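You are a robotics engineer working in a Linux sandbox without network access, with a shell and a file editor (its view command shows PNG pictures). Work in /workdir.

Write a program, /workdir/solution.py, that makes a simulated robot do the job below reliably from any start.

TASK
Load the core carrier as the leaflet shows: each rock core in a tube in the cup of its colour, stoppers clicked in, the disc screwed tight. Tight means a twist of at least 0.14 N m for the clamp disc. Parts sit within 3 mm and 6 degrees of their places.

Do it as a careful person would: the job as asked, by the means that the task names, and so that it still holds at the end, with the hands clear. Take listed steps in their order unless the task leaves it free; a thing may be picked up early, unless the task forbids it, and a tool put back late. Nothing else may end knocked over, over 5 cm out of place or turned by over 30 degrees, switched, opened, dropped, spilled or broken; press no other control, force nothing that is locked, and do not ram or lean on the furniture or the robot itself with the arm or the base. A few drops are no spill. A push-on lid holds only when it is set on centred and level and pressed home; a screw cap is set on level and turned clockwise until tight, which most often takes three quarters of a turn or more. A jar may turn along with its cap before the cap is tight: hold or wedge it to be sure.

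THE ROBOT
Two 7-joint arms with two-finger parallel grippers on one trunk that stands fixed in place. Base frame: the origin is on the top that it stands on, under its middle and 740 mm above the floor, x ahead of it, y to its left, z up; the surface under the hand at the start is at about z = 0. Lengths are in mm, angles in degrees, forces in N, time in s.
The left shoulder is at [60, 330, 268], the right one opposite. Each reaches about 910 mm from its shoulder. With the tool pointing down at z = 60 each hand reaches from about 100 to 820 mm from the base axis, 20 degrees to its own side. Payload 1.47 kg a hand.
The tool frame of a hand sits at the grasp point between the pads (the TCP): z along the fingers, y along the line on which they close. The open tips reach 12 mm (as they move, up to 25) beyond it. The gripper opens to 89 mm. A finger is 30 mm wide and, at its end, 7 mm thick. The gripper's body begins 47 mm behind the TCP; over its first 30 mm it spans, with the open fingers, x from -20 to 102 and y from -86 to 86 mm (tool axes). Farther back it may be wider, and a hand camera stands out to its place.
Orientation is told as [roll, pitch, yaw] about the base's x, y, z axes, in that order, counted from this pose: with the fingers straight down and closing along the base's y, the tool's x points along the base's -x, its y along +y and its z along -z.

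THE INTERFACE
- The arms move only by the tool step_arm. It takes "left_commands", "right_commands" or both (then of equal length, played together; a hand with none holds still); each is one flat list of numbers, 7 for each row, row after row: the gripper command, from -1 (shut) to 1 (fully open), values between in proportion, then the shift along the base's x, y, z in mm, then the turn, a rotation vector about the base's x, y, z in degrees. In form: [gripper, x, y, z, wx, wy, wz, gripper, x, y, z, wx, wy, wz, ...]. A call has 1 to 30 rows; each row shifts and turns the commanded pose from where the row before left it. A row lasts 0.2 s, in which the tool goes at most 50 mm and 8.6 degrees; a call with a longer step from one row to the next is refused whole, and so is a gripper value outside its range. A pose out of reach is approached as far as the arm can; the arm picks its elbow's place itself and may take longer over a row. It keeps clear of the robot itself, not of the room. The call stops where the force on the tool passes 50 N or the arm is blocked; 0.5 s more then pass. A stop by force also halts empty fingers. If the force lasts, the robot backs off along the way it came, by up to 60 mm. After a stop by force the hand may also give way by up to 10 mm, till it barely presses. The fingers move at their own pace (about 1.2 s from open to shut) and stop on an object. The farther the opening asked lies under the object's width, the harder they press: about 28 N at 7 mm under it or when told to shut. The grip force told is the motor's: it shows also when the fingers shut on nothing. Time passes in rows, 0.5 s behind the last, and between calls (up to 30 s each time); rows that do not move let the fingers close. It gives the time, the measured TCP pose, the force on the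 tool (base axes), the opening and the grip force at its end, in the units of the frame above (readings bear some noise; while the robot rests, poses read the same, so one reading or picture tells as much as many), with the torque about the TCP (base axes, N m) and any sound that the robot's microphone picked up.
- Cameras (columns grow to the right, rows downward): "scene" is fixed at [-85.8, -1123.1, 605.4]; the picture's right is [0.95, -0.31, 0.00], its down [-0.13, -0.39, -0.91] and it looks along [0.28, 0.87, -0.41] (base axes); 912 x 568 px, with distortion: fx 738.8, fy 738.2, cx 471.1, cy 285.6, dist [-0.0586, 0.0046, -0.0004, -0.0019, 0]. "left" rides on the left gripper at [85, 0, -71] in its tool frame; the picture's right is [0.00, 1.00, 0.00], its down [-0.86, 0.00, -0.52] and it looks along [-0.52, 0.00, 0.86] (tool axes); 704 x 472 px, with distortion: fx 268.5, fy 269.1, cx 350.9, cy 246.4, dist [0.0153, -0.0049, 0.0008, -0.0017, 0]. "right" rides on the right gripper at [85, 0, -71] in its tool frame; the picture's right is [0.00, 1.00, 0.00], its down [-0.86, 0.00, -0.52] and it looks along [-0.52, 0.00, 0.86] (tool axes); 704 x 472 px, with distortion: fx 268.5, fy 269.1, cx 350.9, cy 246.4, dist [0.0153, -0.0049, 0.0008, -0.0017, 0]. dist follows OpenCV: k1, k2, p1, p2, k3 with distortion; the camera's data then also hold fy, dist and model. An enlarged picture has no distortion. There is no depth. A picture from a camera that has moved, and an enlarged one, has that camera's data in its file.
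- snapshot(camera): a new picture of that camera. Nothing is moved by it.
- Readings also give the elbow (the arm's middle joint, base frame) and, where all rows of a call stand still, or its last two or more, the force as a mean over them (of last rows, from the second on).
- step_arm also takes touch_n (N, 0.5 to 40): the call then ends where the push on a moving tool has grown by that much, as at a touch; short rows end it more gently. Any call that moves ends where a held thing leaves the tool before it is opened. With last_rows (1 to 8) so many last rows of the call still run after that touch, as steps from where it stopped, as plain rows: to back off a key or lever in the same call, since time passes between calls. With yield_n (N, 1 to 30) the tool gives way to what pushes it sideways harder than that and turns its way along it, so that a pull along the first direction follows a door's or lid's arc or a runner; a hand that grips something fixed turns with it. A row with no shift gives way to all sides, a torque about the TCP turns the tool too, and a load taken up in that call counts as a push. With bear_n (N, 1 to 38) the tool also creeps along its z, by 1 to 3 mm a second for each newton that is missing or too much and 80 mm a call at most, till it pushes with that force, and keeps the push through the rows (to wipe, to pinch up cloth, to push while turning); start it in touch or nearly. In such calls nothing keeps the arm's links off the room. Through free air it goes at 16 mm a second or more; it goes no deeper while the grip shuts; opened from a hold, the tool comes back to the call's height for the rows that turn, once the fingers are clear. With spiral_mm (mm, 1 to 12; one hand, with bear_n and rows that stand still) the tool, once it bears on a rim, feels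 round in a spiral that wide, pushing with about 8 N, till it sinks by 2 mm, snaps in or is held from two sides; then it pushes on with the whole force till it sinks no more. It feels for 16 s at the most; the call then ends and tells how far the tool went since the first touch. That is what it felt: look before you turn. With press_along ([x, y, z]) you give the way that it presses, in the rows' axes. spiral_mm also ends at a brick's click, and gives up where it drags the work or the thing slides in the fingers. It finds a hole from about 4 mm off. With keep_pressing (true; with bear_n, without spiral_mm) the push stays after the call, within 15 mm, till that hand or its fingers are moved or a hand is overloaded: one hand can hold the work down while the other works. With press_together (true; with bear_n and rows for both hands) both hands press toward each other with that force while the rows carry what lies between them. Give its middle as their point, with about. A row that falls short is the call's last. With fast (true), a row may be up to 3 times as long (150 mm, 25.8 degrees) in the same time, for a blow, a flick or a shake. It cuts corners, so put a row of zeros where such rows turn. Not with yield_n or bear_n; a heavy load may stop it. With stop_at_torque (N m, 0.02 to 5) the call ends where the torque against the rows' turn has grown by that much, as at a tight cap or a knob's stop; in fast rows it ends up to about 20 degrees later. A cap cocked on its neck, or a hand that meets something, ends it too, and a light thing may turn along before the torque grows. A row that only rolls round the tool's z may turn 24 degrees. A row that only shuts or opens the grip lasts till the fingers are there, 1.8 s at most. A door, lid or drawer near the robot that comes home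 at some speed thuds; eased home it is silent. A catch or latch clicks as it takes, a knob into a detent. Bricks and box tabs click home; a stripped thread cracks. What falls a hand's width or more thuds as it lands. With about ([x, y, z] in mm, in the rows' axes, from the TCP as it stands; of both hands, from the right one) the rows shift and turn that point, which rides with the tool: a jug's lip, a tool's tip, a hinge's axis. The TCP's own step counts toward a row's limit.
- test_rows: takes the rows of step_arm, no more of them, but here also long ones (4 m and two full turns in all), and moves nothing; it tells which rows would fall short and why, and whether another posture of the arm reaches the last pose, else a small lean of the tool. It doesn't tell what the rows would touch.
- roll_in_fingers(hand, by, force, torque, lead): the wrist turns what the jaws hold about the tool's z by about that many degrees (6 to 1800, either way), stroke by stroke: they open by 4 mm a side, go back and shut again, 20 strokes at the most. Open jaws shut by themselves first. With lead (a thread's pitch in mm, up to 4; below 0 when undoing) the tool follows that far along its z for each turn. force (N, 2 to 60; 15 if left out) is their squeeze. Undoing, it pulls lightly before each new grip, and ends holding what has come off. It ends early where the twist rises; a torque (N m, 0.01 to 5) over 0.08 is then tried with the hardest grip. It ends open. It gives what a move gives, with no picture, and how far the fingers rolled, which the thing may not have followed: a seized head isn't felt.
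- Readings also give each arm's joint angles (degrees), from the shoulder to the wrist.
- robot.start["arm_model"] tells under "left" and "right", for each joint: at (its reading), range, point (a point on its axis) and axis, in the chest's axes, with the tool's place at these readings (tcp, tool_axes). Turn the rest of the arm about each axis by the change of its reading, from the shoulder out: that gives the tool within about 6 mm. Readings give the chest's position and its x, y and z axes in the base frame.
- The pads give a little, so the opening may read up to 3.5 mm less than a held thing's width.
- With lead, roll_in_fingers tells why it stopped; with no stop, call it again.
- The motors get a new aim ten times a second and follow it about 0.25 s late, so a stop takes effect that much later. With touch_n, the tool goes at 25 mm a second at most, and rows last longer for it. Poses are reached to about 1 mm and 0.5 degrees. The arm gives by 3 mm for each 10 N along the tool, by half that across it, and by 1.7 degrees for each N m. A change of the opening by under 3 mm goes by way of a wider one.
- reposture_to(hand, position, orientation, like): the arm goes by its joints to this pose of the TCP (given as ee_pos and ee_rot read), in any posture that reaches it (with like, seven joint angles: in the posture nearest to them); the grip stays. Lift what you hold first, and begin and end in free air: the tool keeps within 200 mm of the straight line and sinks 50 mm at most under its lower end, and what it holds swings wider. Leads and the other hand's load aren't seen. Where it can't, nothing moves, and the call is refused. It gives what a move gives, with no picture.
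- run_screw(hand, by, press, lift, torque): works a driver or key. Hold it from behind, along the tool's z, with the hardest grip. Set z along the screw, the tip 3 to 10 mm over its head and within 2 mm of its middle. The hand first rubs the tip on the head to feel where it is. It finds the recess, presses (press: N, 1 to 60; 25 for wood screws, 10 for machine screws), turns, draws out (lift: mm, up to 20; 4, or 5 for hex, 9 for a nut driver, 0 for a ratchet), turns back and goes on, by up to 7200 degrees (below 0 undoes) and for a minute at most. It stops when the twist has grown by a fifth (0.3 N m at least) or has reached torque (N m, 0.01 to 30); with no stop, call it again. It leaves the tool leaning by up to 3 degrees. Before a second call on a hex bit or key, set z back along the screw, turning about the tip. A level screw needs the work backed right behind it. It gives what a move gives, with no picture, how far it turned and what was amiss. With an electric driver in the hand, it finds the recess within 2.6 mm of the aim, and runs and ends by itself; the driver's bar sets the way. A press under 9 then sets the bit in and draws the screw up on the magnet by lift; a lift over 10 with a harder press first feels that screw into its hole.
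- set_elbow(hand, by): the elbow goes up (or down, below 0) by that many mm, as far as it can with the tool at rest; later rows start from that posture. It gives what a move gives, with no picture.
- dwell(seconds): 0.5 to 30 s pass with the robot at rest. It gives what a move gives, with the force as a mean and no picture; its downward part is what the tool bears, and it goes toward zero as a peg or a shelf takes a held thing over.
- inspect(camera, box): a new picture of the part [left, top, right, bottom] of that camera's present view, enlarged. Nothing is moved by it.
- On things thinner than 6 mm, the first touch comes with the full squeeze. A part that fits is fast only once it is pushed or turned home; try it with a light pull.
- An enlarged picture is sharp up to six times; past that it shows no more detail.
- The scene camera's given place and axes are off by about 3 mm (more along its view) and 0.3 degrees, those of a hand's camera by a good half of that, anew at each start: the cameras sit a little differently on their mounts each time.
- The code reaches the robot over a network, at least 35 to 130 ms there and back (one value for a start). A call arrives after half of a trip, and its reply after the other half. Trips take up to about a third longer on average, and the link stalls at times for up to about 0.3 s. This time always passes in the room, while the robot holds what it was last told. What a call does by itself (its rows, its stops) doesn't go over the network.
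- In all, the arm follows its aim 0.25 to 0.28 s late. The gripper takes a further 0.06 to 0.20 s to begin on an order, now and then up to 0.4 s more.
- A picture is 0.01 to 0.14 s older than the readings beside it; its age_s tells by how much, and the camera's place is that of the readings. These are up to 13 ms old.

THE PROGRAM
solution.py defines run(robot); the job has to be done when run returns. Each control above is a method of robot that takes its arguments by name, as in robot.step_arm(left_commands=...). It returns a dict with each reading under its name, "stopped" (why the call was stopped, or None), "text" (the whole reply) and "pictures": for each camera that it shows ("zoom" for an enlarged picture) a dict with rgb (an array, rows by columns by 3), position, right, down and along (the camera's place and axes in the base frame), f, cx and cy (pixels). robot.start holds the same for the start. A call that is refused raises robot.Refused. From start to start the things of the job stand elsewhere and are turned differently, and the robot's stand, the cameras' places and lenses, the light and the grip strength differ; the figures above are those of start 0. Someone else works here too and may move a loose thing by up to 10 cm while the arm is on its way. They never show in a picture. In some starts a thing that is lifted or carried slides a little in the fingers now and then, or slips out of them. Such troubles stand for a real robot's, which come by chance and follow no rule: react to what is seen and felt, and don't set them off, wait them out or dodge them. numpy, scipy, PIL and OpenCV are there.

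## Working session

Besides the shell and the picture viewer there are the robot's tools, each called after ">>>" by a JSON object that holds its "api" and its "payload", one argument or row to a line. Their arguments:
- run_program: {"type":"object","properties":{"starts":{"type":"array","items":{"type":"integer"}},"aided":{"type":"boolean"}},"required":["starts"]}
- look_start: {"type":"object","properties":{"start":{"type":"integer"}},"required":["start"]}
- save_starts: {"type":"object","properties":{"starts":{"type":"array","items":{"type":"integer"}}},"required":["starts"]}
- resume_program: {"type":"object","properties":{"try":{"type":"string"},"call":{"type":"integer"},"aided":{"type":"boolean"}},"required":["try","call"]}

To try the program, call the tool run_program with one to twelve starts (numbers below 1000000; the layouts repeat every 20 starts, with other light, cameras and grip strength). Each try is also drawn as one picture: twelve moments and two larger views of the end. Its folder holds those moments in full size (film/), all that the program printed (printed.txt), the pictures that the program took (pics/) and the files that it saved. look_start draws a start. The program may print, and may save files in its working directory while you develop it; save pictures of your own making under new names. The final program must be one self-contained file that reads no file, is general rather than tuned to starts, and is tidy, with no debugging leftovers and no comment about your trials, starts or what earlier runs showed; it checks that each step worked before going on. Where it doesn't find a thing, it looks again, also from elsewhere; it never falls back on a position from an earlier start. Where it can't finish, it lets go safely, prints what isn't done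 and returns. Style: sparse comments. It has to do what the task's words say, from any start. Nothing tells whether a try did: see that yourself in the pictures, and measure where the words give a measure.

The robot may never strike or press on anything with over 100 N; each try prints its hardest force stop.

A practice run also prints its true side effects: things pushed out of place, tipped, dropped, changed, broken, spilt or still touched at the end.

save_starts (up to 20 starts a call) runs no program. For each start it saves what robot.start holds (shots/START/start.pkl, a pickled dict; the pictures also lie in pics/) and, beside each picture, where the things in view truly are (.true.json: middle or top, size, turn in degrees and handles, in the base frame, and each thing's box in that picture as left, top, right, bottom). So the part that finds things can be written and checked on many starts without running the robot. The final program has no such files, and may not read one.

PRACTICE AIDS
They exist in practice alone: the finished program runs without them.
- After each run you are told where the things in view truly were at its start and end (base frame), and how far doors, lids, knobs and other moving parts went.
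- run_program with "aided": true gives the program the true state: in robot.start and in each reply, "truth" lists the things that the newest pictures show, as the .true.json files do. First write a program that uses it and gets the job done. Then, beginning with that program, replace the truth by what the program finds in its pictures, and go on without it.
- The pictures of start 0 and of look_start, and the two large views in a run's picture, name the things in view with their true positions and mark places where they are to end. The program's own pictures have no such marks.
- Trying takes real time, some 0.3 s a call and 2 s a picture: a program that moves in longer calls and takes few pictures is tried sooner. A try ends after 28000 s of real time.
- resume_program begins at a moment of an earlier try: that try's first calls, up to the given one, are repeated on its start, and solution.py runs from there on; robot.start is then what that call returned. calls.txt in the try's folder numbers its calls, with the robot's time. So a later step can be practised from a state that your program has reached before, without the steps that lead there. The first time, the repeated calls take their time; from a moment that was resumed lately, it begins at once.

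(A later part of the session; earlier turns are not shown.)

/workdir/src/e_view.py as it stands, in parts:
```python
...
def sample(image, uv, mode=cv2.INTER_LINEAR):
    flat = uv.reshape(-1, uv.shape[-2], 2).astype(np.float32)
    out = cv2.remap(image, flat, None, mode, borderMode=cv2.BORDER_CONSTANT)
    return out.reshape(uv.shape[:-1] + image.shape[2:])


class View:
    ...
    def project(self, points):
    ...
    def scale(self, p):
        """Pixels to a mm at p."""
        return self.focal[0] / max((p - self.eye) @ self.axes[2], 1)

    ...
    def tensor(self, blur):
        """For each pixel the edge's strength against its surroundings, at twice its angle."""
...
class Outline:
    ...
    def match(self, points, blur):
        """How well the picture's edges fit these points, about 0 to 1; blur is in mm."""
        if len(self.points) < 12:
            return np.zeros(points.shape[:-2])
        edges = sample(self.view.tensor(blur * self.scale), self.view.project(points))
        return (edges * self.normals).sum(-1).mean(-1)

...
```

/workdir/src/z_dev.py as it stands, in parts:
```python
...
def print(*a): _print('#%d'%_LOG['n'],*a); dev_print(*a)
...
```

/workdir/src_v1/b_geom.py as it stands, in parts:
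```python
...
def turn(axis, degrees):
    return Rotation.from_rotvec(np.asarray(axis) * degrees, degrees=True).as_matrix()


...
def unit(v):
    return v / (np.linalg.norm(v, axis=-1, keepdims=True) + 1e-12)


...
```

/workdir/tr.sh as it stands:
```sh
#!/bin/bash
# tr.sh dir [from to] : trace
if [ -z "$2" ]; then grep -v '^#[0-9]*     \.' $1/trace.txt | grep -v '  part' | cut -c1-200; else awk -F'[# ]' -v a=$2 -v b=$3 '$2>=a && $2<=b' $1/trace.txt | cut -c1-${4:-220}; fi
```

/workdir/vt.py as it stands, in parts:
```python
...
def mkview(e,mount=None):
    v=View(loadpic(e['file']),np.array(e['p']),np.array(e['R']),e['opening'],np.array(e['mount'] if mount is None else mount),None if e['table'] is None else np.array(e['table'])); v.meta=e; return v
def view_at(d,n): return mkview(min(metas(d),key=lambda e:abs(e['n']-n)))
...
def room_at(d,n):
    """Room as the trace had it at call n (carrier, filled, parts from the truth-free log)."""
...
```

```bash
cd /workdir && ./tr.sh runs/016_start66 255 262 400 | grep -v '  part' | cut -c1-600; grep '^#261 fallen' runs/016_start66/trace.txt; cat t7.py t13.py vt.py; ls runs/016_start66/pics | sed -n '20,80p' | tr '\n' ' '
```

```text
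#255     . step_a r 9  289.40 [ 400.2 -107.6  293.4] [-0.1  0.1  0. ] F [ 0.4  0.4 -0.6] 89.1 [ -10  -18   37  120   11   74 -157]  
#256     . step_a r 1  290.20 [ 400.5 -108.3  293. ] [ 0.2  0.1 -0.1] F [ 0.8 -1.   0. ] 89.1 [ -10  -18   37  121   11   74 -157]  
#259     . step_a r 6  292.30 [ 328.9 -100.4  259.7] [-0.4 34.8 -0.3] F [-0.3  0.2 -0.4] 89.1 [  -8    1   38  111   15   98 -152]  
#260     . step_a r 1  293.10 [ 329.1 -100.6  259.6] [-0.4 34.8 -0.3] F [-0.6  0.2 -0.4] 89.1 [  -8    1   38  111   15   98 -152]  
#261 room [324.75  50.26   0.  ] 0.08 (array([517.5,  60. ,   0. ]), np.float64(2.0))
#261 PARTS {'white': 1}
#261 fallen white [([-43.0, 357.0, 10.0], 90, 0.42), ([-40.0, -357.0, 10.0], 90, 0.45), ([376.0, 11.0, 10.0], 90, 0.44), ([284.0, -4.0, 10.0], 90, 0.37), ([306.0, -4.0, 10.0], 90, 0.24), ([541.0, -638.0, 10.0], 90, 0.09), ([376.0, 91.0, 10.0], 90, 0.52), ([317.0, 100.0, 10.0], 90, 0.24)]
#261 fallen white [([-43.0, 357.0, 10.0], 90, 0.42), ([-40.0, -357.0, 10.0], 90, 0.45), ([376.0, 11.0, 10.0], 90, 0.44), ([284.0, -4.0, 10.0], 90, 0.37), ([306.0, -4.0, 10.0], 90, 0.24), ([541.0, -638.0, 10.0], 90, 0.09), ([376.0, 91.0, 10.0], 90, 0.52), ([317.0, 100.0, 10.0], 90, 0.24)]
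from vt import *
d=sys.argv[1]; ns=[int(a) for a in sys.argv[2:]]
ims=[]
for n in ns:
    v=view_at(d,n); im=bgr(v); cv2.putText(im,str(v.meta['n']),(5,25),0,0.8,(255,255,255),2); ims.append(im)
sheet(ims,3 if len(ims)>4 else 2,w=620 if len(ims)>4 else 800)
from vt import *
import vt
vt.dev_print=lambda *a:print(*[str(x).replace('np.float64','') for x in a])
ims=[]
for d in sys.argv[1:]:
  J=metas(d)
  for i,e in enumerate(J):
    if 'search' not in e: continue
    s=e['search']; V=[mkview(x) for x in J[i-s['k']+1:i+1]]; r=Room([]); r.centre=np.array(s['centre']); r.yaw=s['yaw']; r.filled=s['filled']
    r.parts=[Body(SHAPES[k],np.array(o),np.array(a),k) for k,o,a in s['parts']]
    for kind in s['missing']:
        known=r.carrier()+[b for b in r.parts if gap(b.middle,r.centre)<140]
        print(d,e['n'],kind,[(t['centre'],t['tilt']) for t in e['truth'] if KIND.get(t['name'])==kind and min([99]+[np.linalg.norm(t['centre']-b.middle) for b in known if b.kind==kind])>3 and gap(t['centre'],r.centre)<130])
        t=time.time(); b=find_astray(V,resting(kind,r.centre),76,(18,44,70,96),known); print(round(time.time()-t))
        ims+=[draw(v,[b],blockers=known) for v in V[:3]]
sheet(ims[-9:],3,w=620)
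import json,glob,sys,time,os
exec(compile(''.join(open(f).read() for f in sorted(glob.glob('/workdir/src/[a-y]_*.py'))).replace('dev_call(self, name, arguments, reply)','pass'),'all','exec'))
np.set_printoptions(precision=2,suppress=True,linewidth=160)
KIND={'core tube':'tube','tube stopper':'stopper','clamp disc':'disc','red rock core':'red','green rock core':'green','black rock core':'black','white rock core':'white'}
def dev_print(*a): pass
def loadpic(f):
    c=json.load(open(f[:-4]+'.json')); c['rgb']=cv2.imread(f)[...,::-1]; return c
def metas(d):
    J=json.load(open(d+'/views.json')); fs=sorted([f for f in glob.glob(d+'/pics/*.png') if not os.path.basename(f).startswith('000')],key=lambda f:int(os.path.basename(f).split('_')[0]))
    for e,f in zip(J,fs): e['file']=f; e['zoom']='zoom' in f
    return J
def mkview(e,mount=None):
    v=View(loadpic(e['file']),np.array(e['p']),np.array(e['R']),e['opening'],np.array(e['mount'] if mount is None else mount),None if e['table'] is None else np.array(e['table'])); v.meta=e; return v
def view_at(d,n): return mkview(min(metas(d),key=lambda e:abs(e['n']-n)))
PAL=np.array([[40,0,40],[200,140,90],[220,220,220],[0,0,0],[0,180,0],[0,0,220],[0,140,255],[0,230,230],[255,0,255]],np.uint8)
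def bgr(v): return np.ascontiguousarray(v.rgb[...,::-1].astype(np.uint8))
def draw(view,bodies,im=None,col=(255,0,255),z=1,blockers=()):
    if im is None: im=cv2.resize(bgr(view),None,fx=z,fy=z,interpolation=cv2.INTER_CUBIC)
    for u,v in (view.project(Outline(view,bodies,blockers).points)+.5)*z-.5: cv2.circle(im,(int(round(u)),int(round(v))),0,col,1 if z==1 else 2)
    return im
def sheet(ims,n,name='/workdir/pics/z.png',w=None):
    if w: ims=[cv2.resize(i,(w,int(w*i.shape[0]/i.shape[1])),interpolation=cv2.INTER_AREA) for i in ims]
    h=max(i.shape[0] for i in ims);w=max(i.shape[1] for i in ims); o=np.zeros((h*-(-len(ims)//n),w*n,3),np.uint8)
    for k,i in enumerate(ims): o[k//n*h:k//n*h+i.shape[0],k%n*w:k%n*w+i.shape[1]]=i
    cv2.imwrite(name,o)
def room_at(d,n):
    """Room as the trace had it at call n (carrier, filled, parts from the truth-free log)."""
    import re
    J=metas(d); r=Room([]); V=[mkview(e) for e in J[:8]]
    r.table=find_table(Plan(V,(-90,-660),(660,660)))
    for l in open(d+'/trace.txt'):
        m=re.match(r'#(\d+) room \[(.*?)\] (\S+) (.*)',l)
        if m:
            r.centre=np.array([float(x) for x in m[2].split()]); r.yaw=float(m[3]); r.leaflet=eval(m[4],{'array':np.array,'np':np}); break
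    return r,J
038_right.png 042_right.json 042_right.png 050_zoom.json 050_zoom.png 059_zoom.json 059_zoom.png 065_zoom.json 065_zoom.png 075_zoom.json 075_zoom.png 084_zoom.json 084_zoom.png 090_zoom.json 090_zoom.png 098_right.json 098_right.png 100_zoom.json 100_zoom.png 105_zoom.json 105_zoom.png 108_zoom.json 108_zoom.png 114_zoom.json 114_zoom.png 127_zoom.json 127_zoom.png 138_left.json 138_left.png 141_zoom.json 141_zoom.png 147_zoom.json 147_zoom.png 151_zoom.json 151_zoom.png 156_zoom.json 156_zoom.png 164_zoom.json 164_zoom.png 174_left.json 174_left.png 176_zoom.json 176_zoom.png 181_zoom.json 181_zoom.png 185_zoom.json 185_zoom.png 190_zoom.json 190_zoom.png 199_zoom.json 199_zoom.png 206_left.json 206_left.png 208_zoom.json 208_zoom.png 213_zoom.json 213_zoom.png 217_zoom.json 217_zoom.png 222_zoom.json 222_zoom.png 
```

View /workdir/runs/016_start66/film.png

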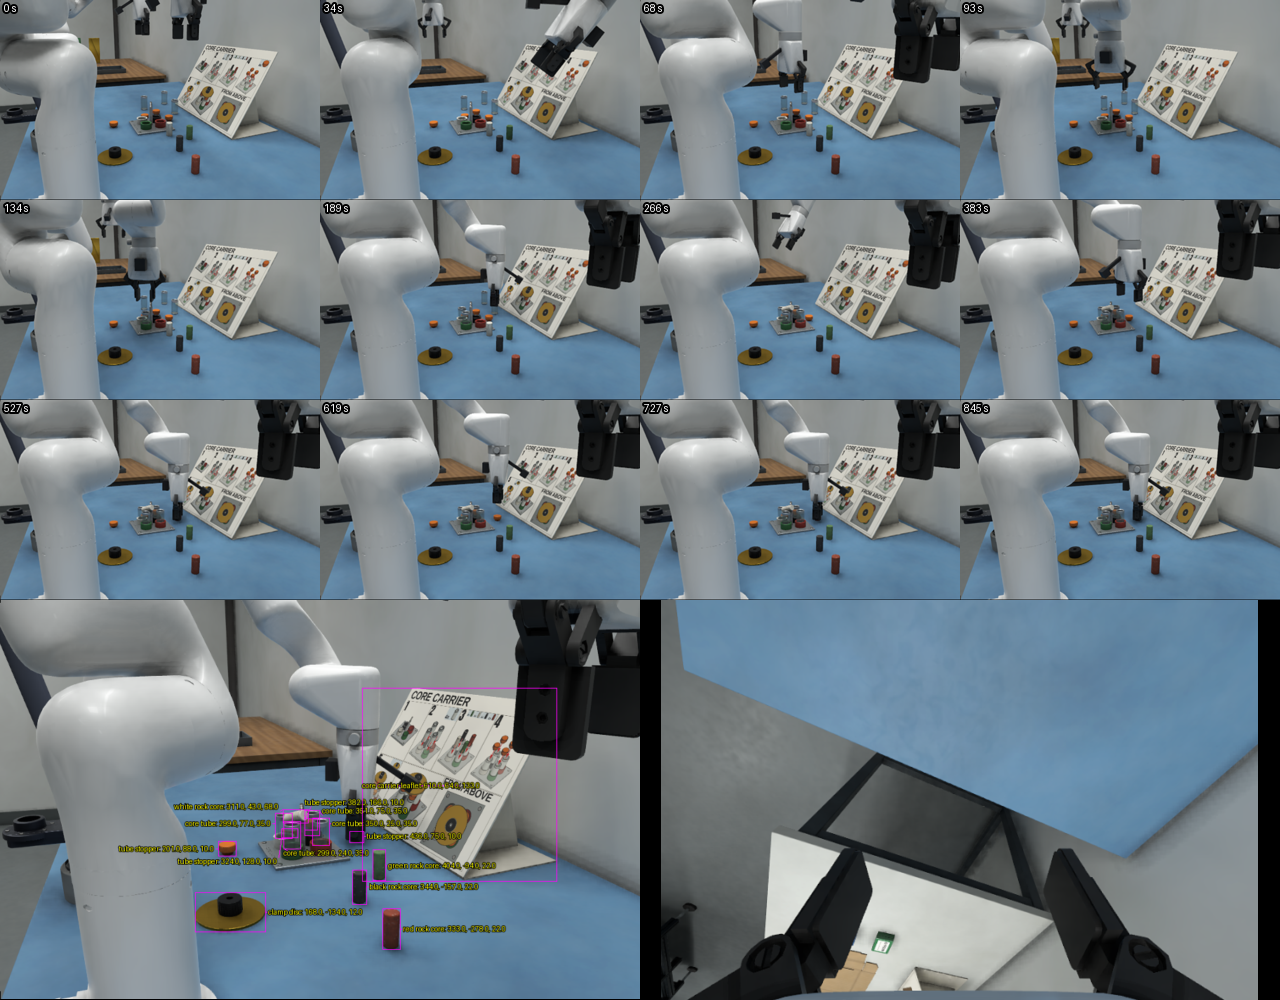

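```bash
cd /workdir && python t7.py runs/016_start66 49 58 64 279 290 298
```

```text
(no output)
```

View /workdir/pics/z.png

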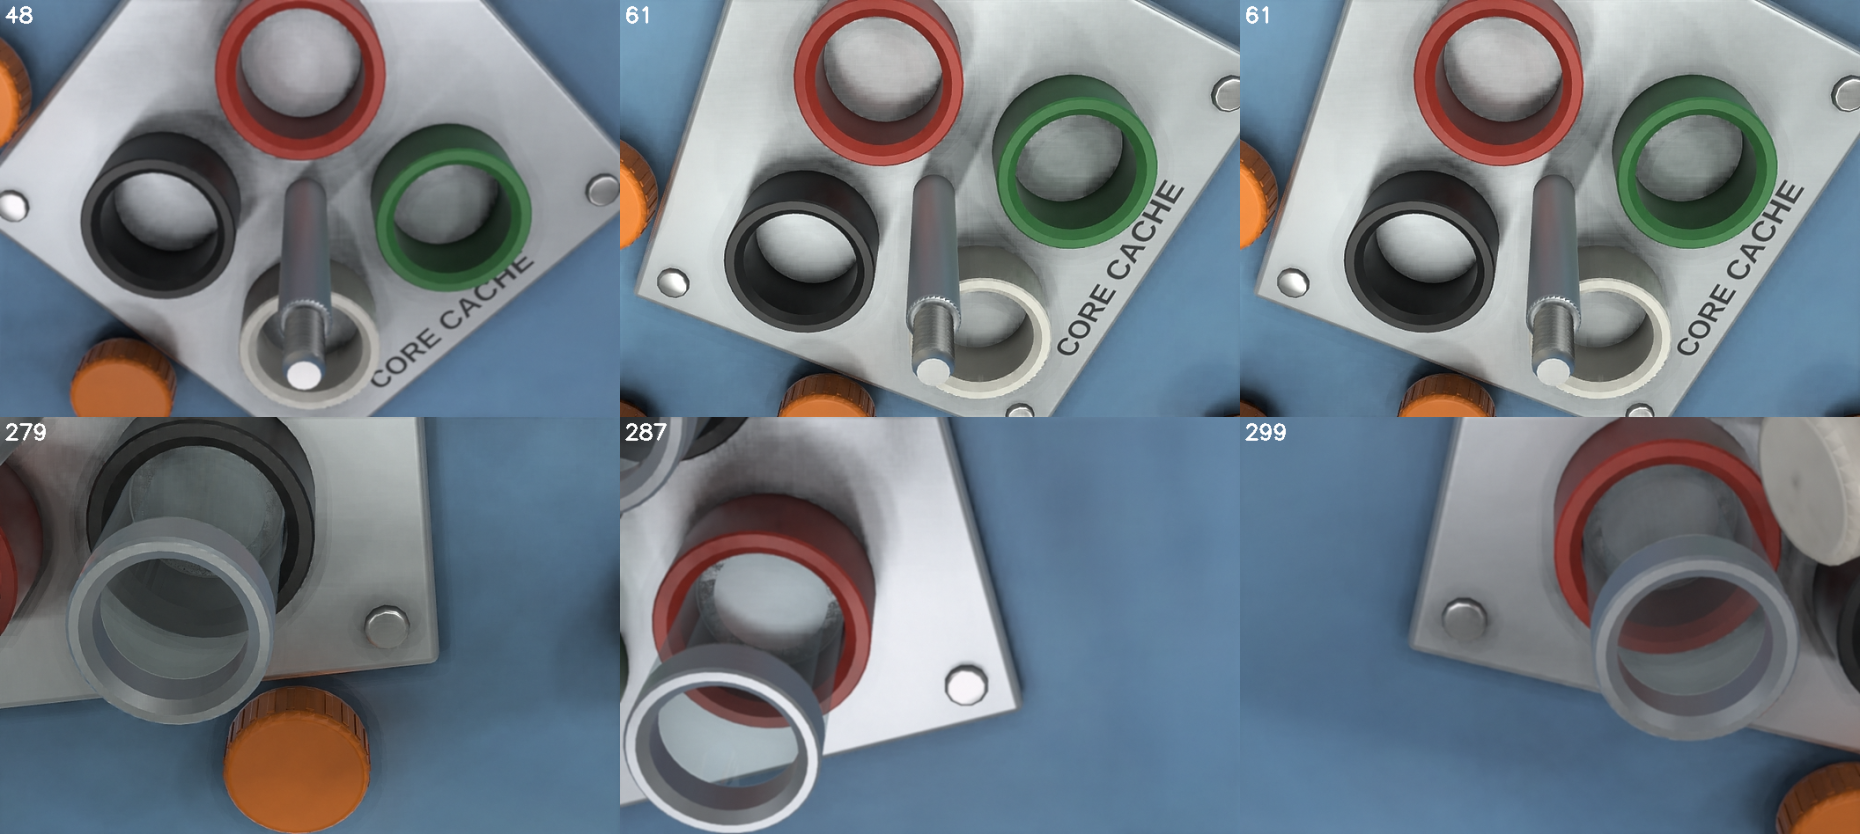

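```bash
cd /workdir && cat > t14.py <<'E'
from vt import *
d='runs/016_start66'; r,J=room_at(d,0)
mounts={}
for e in J[20:]: mounts[e['side']]=e['mount']
V=[mkview(e,mounts[e['side']]) for e in J[8:14]]+[view_at(d,n) for n in (279,287,299)]
Rz=turn(Z,r.yaw)
for name,n,t in (('+x',X,Y),('-x',-X,Y),('+y',Y,X),('-y',-Y,X)):
  res=[]
  for z in (0,3,4,5,6):
    for o in np.arange(54,76,0.5):
        P=(o*n+np.linspace(-50,50,50)[:,None]*t+z*Z)@Rz.T+r.centre; sc=[]
        for v in V:
            uv=v.project(P); ok=((uv>3)&(uv<v.size-4)).all(1)
            if ok.sum()<10: continue
            u,w=unit(v.project(P+0.1*Rz@t)-uv).T; N=np.c_[w*w-u*u,-2*u*w]
            sc.append((sample(v.tensor(0.3*v.scale(P[25])),uv)*N).sum(1)[ok].mean())
        res.append((round(float(np.mean(sc)),2) if sc else 0,float(o),z))
  print(name,sorted(res)[::-1][:6])
E
python t14.py
```

```text
+x [(0.8, 63.5, 6), (0.74, 63.5, 5), (0.7, 65.0, 4), (0.67, 65.0, 3), (0.63, 63.0, 6), (0.61, 64.5, 5)]
-x [(0.91, 64.5, 3), (0.91, 64.0, 4), (0.9, 63.5, 5), (0.89, 66.5, 0), (0.89, 65.0, 3), (0.89, 63.0, 6)]
+y [(0.82, 65.0, 3), (0.79, 63.5, 5), (0.77, 64.0, 4), (0.76, 63.5, 6), (0.75, 65.0, 4), (0.74, 64.0, 5)]
-y [(0.82, 64.0, 5), (0.81, 64.5, 4), (0.8, 65.0, 3), (0.74, 64.0, 4), (0.7, 63.5, 6), (0.7, 63.5, 5)]
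```

```bash
cd /workdir && ls runs; sed -i "s#^d=.*#d=sys.argv[1]; r,J=room_at(d,0)#; s#+\[view_at(d,n) for n in (279,287,299)\]##" t14.py; for d in runs/012_start63 runs/012_start78 runs/011_start60; do python t14.py $d; done; cat mock.py
```

```text
002_start0
003_start0
004_start0
005_start0
006_start0
008_start40
008_start51
008_start58
008_start59
009_start60
009_start71
009_start78
010_start60
011_start60
011_start71
011_start78
012_start61
012_start62
012_start63
012_start64
012_start78
012_start79
013_start65
013_start66
013_start67
013_start68
013_start69
013_start70
014_start65
015_start66
015_start67
016_start66
+x [(0.87, 63.5, 6), (0.85, 63.5, 5), (0.82, 63.0, 6), (0.79, 65.0, 4), (0.78, 65.0, 3), (0.71, 64.5, 5)]
-x [(0.9, 63.0, 6), (0.89, 66.5, 0), (0.89, 63.5, 5), (0.88, 65.0, 3), (0.88, 64.5, 4), (0.88, 64.0, 5)]
+y [(0.75, 63.5, 5), (0.74, 63.5, 6), (0.72, 65.0, 4), (0.69, 64.5, 5), (0.68, 65.0, 3), (0.64, 63.5, 4)]
-y [(0.81, 64.5, 4), (0.8, 65.0, 3), (0.8, 64.0, 5), (0.8, 64.0, 4), (0.78, 63.5, 5), (0.73, 64.5, 5)]
+x [(0.87, 63.0, 6), (0.86, 63.5, 5), (0.82, 63.5, 6), (0.7, 65.0, 3), (0.67, 64.5, 4), (0.66, 65.0, 4)]
-x [(0.98, 66.0, 0), (0.97, 64.5, 3), (0.97, 64.0, 4), (0.96, 63.5, 5), (0.96, 63.0, 6), (0.87, 66.5, 0)]
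+y [(0.9, 63.5, 5), (0.82, 65.0, 3), (0.79, 64.5, 4), (0.77, 64.0, 4), (0.73, 63.0, 6), (0.72, 64.0, 5)]
-y [(0.88, 63.5, 5), (0.85, 64.0, 4), (0.83, 65.0, 3), (0.8, 64.5, 4), (0.79, 64.0, 5), (0.74, 64.5, 3)]
+x [(0.79, 63.5, 5), (0.77, 63.0, 6), (0.74, 63.5, 6), (0.72, 64.5, 4), (0.67, 64.0, 5), (0.66, 65.0, 3)]
-x [(0.9, 65.0, 3), (0.9, 64.5, 4), (0.9, 64.0, 5), (0.9, 63.5, 6), (0.86, 66.5, 0), (0.77, 63.0, 6)]
+y [(0.85, 63.5, 5), (0.84, 65.0, 3), (0.81, 64.5, 4), (0.79, 63.5, 6), (0.78, 64.0, 5), (0.76, 64.0, 4)]
-y [(0.91, 65.0, 3), (0.85, 64.5, 4), (0.85, 64.0, 5), (0.8, 64.0, 4), (0.72, 63.5, 5), (0.71, 65.0, 4)]
from vt import *
import pickle
def dev_call(*a): pass
class Mock:
    class Refused(Exception): pass
    def __init__(s,n): s.start=pickle.load(open(f'/workdir/shots/{n}/start.pkl','rb'))
    def test_rows(s,**k): return {'text':''}
def mockjob(n=0,centre=(325,-50,0)):
    job=Job(Mock(n)); r=job.room; r.centre=np.array(centre,float); r.table=ConvexHull([[-80,-600],[640,-600],[640,600],[-80,600]]).equations; r.leaflet=(np.array([525.,-50,0]),0)
    st=job.rig.state=dict(job.rig.state)
    for a in job.rig.arms:
        p,R=job.parking(a); st[a.side+'_ee_pos']=p; st[a.side+'_ee_rot']=euler(R); st[a.side+'_joint angles']=a.upright_posture(p,R)
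    job.use=lambda arm:None
    return job
if __name__=='__main__':
    job=mockjob(); r=job.room
    for kind,el,az,p in [('tube',90,0,(300,150)),('tube',0,30,(300,150)),('tube',-90,0,(300,150)),('red',0,0,(325,19)),('tube',0,0,(325,23)),('stopper',0,0,(325,24)),('stopper',32,40,(300,150)),('stopper',-90,0,(300,150)),('disc',90,0,(300,-250)),('disc',70,0,(300,-250)),('disc',-90,0,(300,-250)),('red',0,90,(245,-50)),('red',0,0,(325,0))]:
        b=resting(kind,np.array([*p,0.]),el,az)
        if p==(325,0): b=b.placed(np.array([0,5,6]))
        r.parts=[b]; r.filled=dict.fromkeys(CUPS,{'tube':0,'stopper':2,'disc':3}.get(kind,1)); t=time.time()
        c=job.choose([b],True)
        print(kind,el,az,p,round(time.time()-t,1),c and (c[0].side,c[1].origin,c[1].axis,'lean',round(np.degrees(np.arccos(-c[2].pose[1][2,2]))),c[2].opening,len(job.deliveries(c[0],c[1]))))

    r.filled={'black':2,'white':1,'green':1,'red':1}; ax=unit(np.array([.28,-.08,.96])); b=Body(CORE,np.array([329,-35,45.])-22*ax,ax,'white',studied=True); r.parts=[b]
    print(job.choose([b],True)); c=job.make_way([b]); print(c[0].side,c[1],c[2].pose[0],r.filled,r.missing('black'),r.missing('tube'),job.due(),len(r.strays()))
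```

```bash
cd /workdir && cat t9.py; grep -h ' held ' runs/01[1-6]*/trace.txt | python -c "
import sys,re,numpy as np
for l in sys.stdin:
    m=re.match(r'#\d+ held (\w+) was (\S+) near \[(.*?)\] \[(.*?)\] (\S+) far \[(.*?)\] \[(.*?)\] (\S+)',l)
    if not m: continue
    n=np.array(m[3].split(),float); f=np.array(m[6].split(),float)
    if np.linalg.norm(n)>1.4 or np.linalg.norm(f)>1.6 or float(m[5])<0.45: print(l.strip())
" | head -50; grep -h ' held ' runs/01[1-6]*/trace.txt | wc -l
```

```text
from vt import *
for d in sys.argv[1:]:
    J=metas(d); out=[]; prev=None
    for e in J:
        if not e['load']: prev=None; continue
        k,o,a=e['load']; p,R=np.array(e['p']),np.array(e['R']); b=Body(SHAPES[k],np.array(o),np.array(a),k).placed(p,R)
        T=[t for t in e['truth'] if KIND.get(t['name'])==k]
        if not T: continue
        t=min(T,key=lambda t:np.linalg.norm(t['centre']-b.middle)); err=(t['centre']-b.middle)
        tilt=t['tilt']-np.degrees(np.arccos(b.axis[2]))
        if np.abs(err).max()>1.7 or abs(tilt)>2: out.append((e['n'],k,(err@R).round(1).tolist(),round(tilt)))
    print(d,out)
#92 held tube was 0.29 near [-1.48  0.    1.37] [-0.01  0.    0.  ] 0.43 far [-1.48  0.    1.37] [-0.01  0.    0.  ] 0.43
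#236 held white was 0.42 near [-1.56  0.    3.62] [-0.07  0.    0.  ] 0.49 far [-0.44  0.    0.7 ] [0. 0. 0.] 0.67
#266 held red was 0.65 near [-0.89  0.    1.49] [-0.02  0.    0.  ] 0.71 far [-0.91  0.    1.49] [-0.02  0.    0.  ] 0.71
#295 held green was 0.67 near [-0.57  0.    1.39] [-0.02  0.    0.  ] 0.72 far [-0.55 -0.    1.34] [-0.02  0.    0.  ] 0.72
#467 held stopper was 0.20 near [ 6.75  0.   -5.41] [0.02 0.   0.  ] 0.39 far [-1.04 -0.   -6.39] [0.59 0.   0.19] 0.37
#245 held tube was 0.20 near [-0.32  0.    1.18] [-0.01  0.    0.  ] 0.31 far [-1.4   0.    2.17] [-0.01  0.    0.  ] 0.33
#278 held tube was 0.29 near [-2.13  0.    1.77] [ 0.  0. -0.] 0.39 far [-12.85   0.    12.56] [ 0.11  0.   -0.09] 0.32
#304 held tube was 0.36 near [-2.37  0.    1.46] [0.01 0.   0.  ] 0.42 far [-2.39  0.    2.05] [0. 0. 0.] 0.43
#331 held tube was 0.18 near [-2.16  0.    2.04] [ 0.  0. -0.] 0.23 far [  4.04   0.   -10.57] [ 0.    0.   -0.01] 0.30
#359 held tube was 0.19 near [-0.89  0.    1.91] [-0.01  0.    0.01] 0.53 far [-2.43 -0.   -1.74] [ 0.12  0.   -0.1 ] 0.41
#386 held tube was 0.27 near [ 0.35  0.   -2.26] [0.02 0.   0.  ] 0.35 far [ 0.28  0.   -2.12] [0.02 0.   0.  ] 0.35
#416 held green was 0.63 near [-0.44  0.    0.21] [0. 0. 0.] 0.69 far [-1.06  0.    1.54] [-0.02  0.    0.  ] 0.61
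#441 held black was 0.56 near [-1.05  0.    1.53] [-0.02  0.    0.  ] 0.67 far [-1.09 -0.    1.52] [-0.02  0.    0.  ] 0.67
#475 held white was 0.31 near [-0.16  0.   -1.45] [0.03 0.   0.  ] 0.68 far [-0.73 -0.   -0.25] [0. 0. 0.] 0.67
#522 held red was 0.14 near [-0.29  0.   -2.16] [-0.02  0.    0.  ] 0.65 far [-0.19  0.   -2.35] [-0.02  0.    0.  ] 0.65
#531 held red was 0.13 near [ 0.59  0.   -5.19] [0.06 0.   0.  ] 0.54 far [-0.44  0.   -2.95] [-0.  0.  0.] 0.63
#540 held red was 0.14 near [-0.81  0.   -5.82] [0.19 0.   0.02] 0.32 far [-15.22  -0.    14.64] [0.54 0.   0.16] 0.39
#554 held red was 0.12 near [-1.71  0.   -3.34] [0.14 0.   0.01] 0.26 far [-0.01 -0.   -4.62] [-0.  0.  0.] 0.59
#568 held red was 0.10 near [-3.65  0.   -1.41] [0.13 0.   0.01] 0.26 far [-15.16   0.    14.9 ] [0.53 0.   0.15] 0.29
#578 held red was 0.06 near [-3.01  0.   -3.79] [0.14 0.   0.01] 0.29 far [-15.64  -0.    13.28] [0.54 0.   0.16] 0.34
#589 held red was 0.06 near [-1.25  0.   -5.47] [0. 0. 0.] 0.68 far [-14.62  -0.    11.13] [0.55 0.   0.16] 0.36
#601 held red was 0.08 near [-0.93  0.   -4.93] [-0.05  0.    0.  ] 0.64 far [-30.82   0.    -4.32] [0.92 0.   0.61] 0.37
#93 held tube was 0.24 near [ 1.45  0.   -1.75] [0.01 0.   0.  ] 0.37 far [ 1.51 -0.   -1.94] [0.01 0.   0.  ] 0.37
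#185 held tube was 0.29 near [-1.69  0.    0.81] [0. 0. 0.] 0.48 far [-1.73  0.    0.85] [0. 0. 0.] 0.48
#240 held white was 0.12 near [-1.91  0.    1.23] [-0.  0.  0.] 0.35 far [-1.91 -0.    1.23] [-0.  0.  0.] 0.35
#268 held red was 0.39 near [-0.92  0.    1.09] [-0.02  0.    0.  ] 0.56 far [-0.93 -0.    1.1 ] [-0.02  0.    0.  ] 0.56
#300 held green was 0.23 near [-0.23  0.    1.63] [-0.  0.  0.] 0.66 far [-0.18 -0.    1.6 ] [-0.  0.  0.] 0.66
#92 held tube was 0.39 near [ 1.61  0.   -1.24] [-0.01  0.    0.  ] 0.45 far [ 1.61  0.   -1.24] [-0.01  0.    0.  ] 0.45
#161 held tube was 0.42 near [ 0.95  0.   -1.18] [0. 0. 0.] 0.46 far [ 0.95  0.   -1.18] [0. 0. 0.] 0.46
#239 held tube was 0.29 near [ 0.72  0.   -1.36] [ 0.03  0.   -0.02] 0.44 far [ 0.72  0.   -1.36] [ 0.03  0.   -0.02] 0.44
#278 held tube was 0.45 near [-1.31  0.    0.91] [0.01 0.   0.  ] 0.50 far [-1.29 -0.    0.89] [0.01 0.   0.  ] 0.50
#307 held green was 0.69 near [-1.01  0.    1.53] [-0.03  0.    0.  ] 0.69 far [-0.23 -0.   -0.05] [0. 0. 0.] 0.77
#359 held red was 0.50 near [0.3  0.   0.04] [0. 0. 0.] 0.78 far [ 2.12  0.   -3.96] [0.08 0.   0.  ] 0.65
#536 held disc was 0.38 near [ 1.77  0.   -1.05] [-0.01  0.    0.  ] 0.51 far [ 1.72  0.   -1.01] [-0.01  0.    0.  ] 0.51
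#93 held tube was 0.38 near [ 0.35  0.   -0.72] [0.01 0.   0.  ] 0.42 far [ 0.35  0.   -0.72] [0.01 0.   0.  ] 0.42
#187 held tube was 0.34 near [-3.34  0.    2.51] [0. 0. 0.] 0.42 far [-3.34 -0.    2.51] [0. 0. 0.] 0.42
#304 held black was 0.53 near [ 0.46  0.   -1.16] [-0.03  0.    0.02] 0.56 far [-0.85 -0.    1.57] [-0.02  0.    0.01] 0.85
#124 held tube was 0.36 near [ 0.5   0.   -0.44] [ 0.  0. -0.] 0.37 far [ 0.4   0.   -0.32] [ 0.  0. -0.] 0.37
#158 held tube was 0.28 near [ 2.19  0.   -2.46] [ 0.01  0.   -0.  ] 0.34 far [-3.57 -0.    3.05] [ 0.01  0.   -0.  ] 0.39
#220 held black was 0.58 near [-0.45  0.    0.34] [0.01 0.   0.  ] 0.63 far [-1.01 -0.    1.54] [-0.02  0.    0.  ] 0.63
#250 held red was 0.24 near [0.07 0.   0.16] [ 0.01  0.   -0.  ] 0.29 far [ 0.01 -0.    0.31] [ 0.  0. -0.] 0.29
#279 held white was 0.36 near [-0.17  0.   -0.46] [ 0.02  0.   -0.  ] 0.42 far [-0.19  0.   -0.45] [ 0.02  0.   -0.  ] 0.42
#309 held green was 0.60 near [-0.39  0.    1.14] [-0.01  0.    0.01] 0.81 far [ 2.16 -0.   -1.54] [-0.24  0.    0.2 ] 0.49
#381 held stopper was 0.34 near [-2.59  0.    2.37] [0.02 0.   0.  ] 0.38 far [-2.52 -0.    2.28] [0.02 0.   0.  ] 0.38
#420 held stopper was 0.28 near [ 3.57  0.   -2.55] [-0.04  0.    0.  ] 0.37 far [ 3.59 -0.   -2.45] [-0.11  0.    0.01] 0.37
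#453 held stopper was 0.13 near [-2.47  0.    1.34] [ 0.01  0.   -0.  ] 0.77 far [-2.46  0.    1.35] [ 0.  0. -0.] 0.77
#95 held tube was 0.21 near [-4.38  0.    5.18] [-0.03  0.    0.  ] 0.26 far [-4.38  0.    5.18] [-0.03  0.    0.  ] 0.26
#131 held tube was 0.31 near [-1.87  0.    2.45] [-0.01  0.    0.  ] 0.43 far [-1.87  0.    2.45] [-0.01  0.    0.  ] 0.43
#161 held tube was 0.32 near [ 1.6   0.   -1.39] [0. 0. 0.] 0.49 far [ 1.55 -0.   -1.34] [0. 0. 0.] 0.49
#191 held tube was 0.38 near [-1.29  0.    1.5 ] [-0.01  0.    0.  ] 0.42 far [-1.29  0.    1.5 ] [-0.01  0.    0.  ] 0.42
173
```

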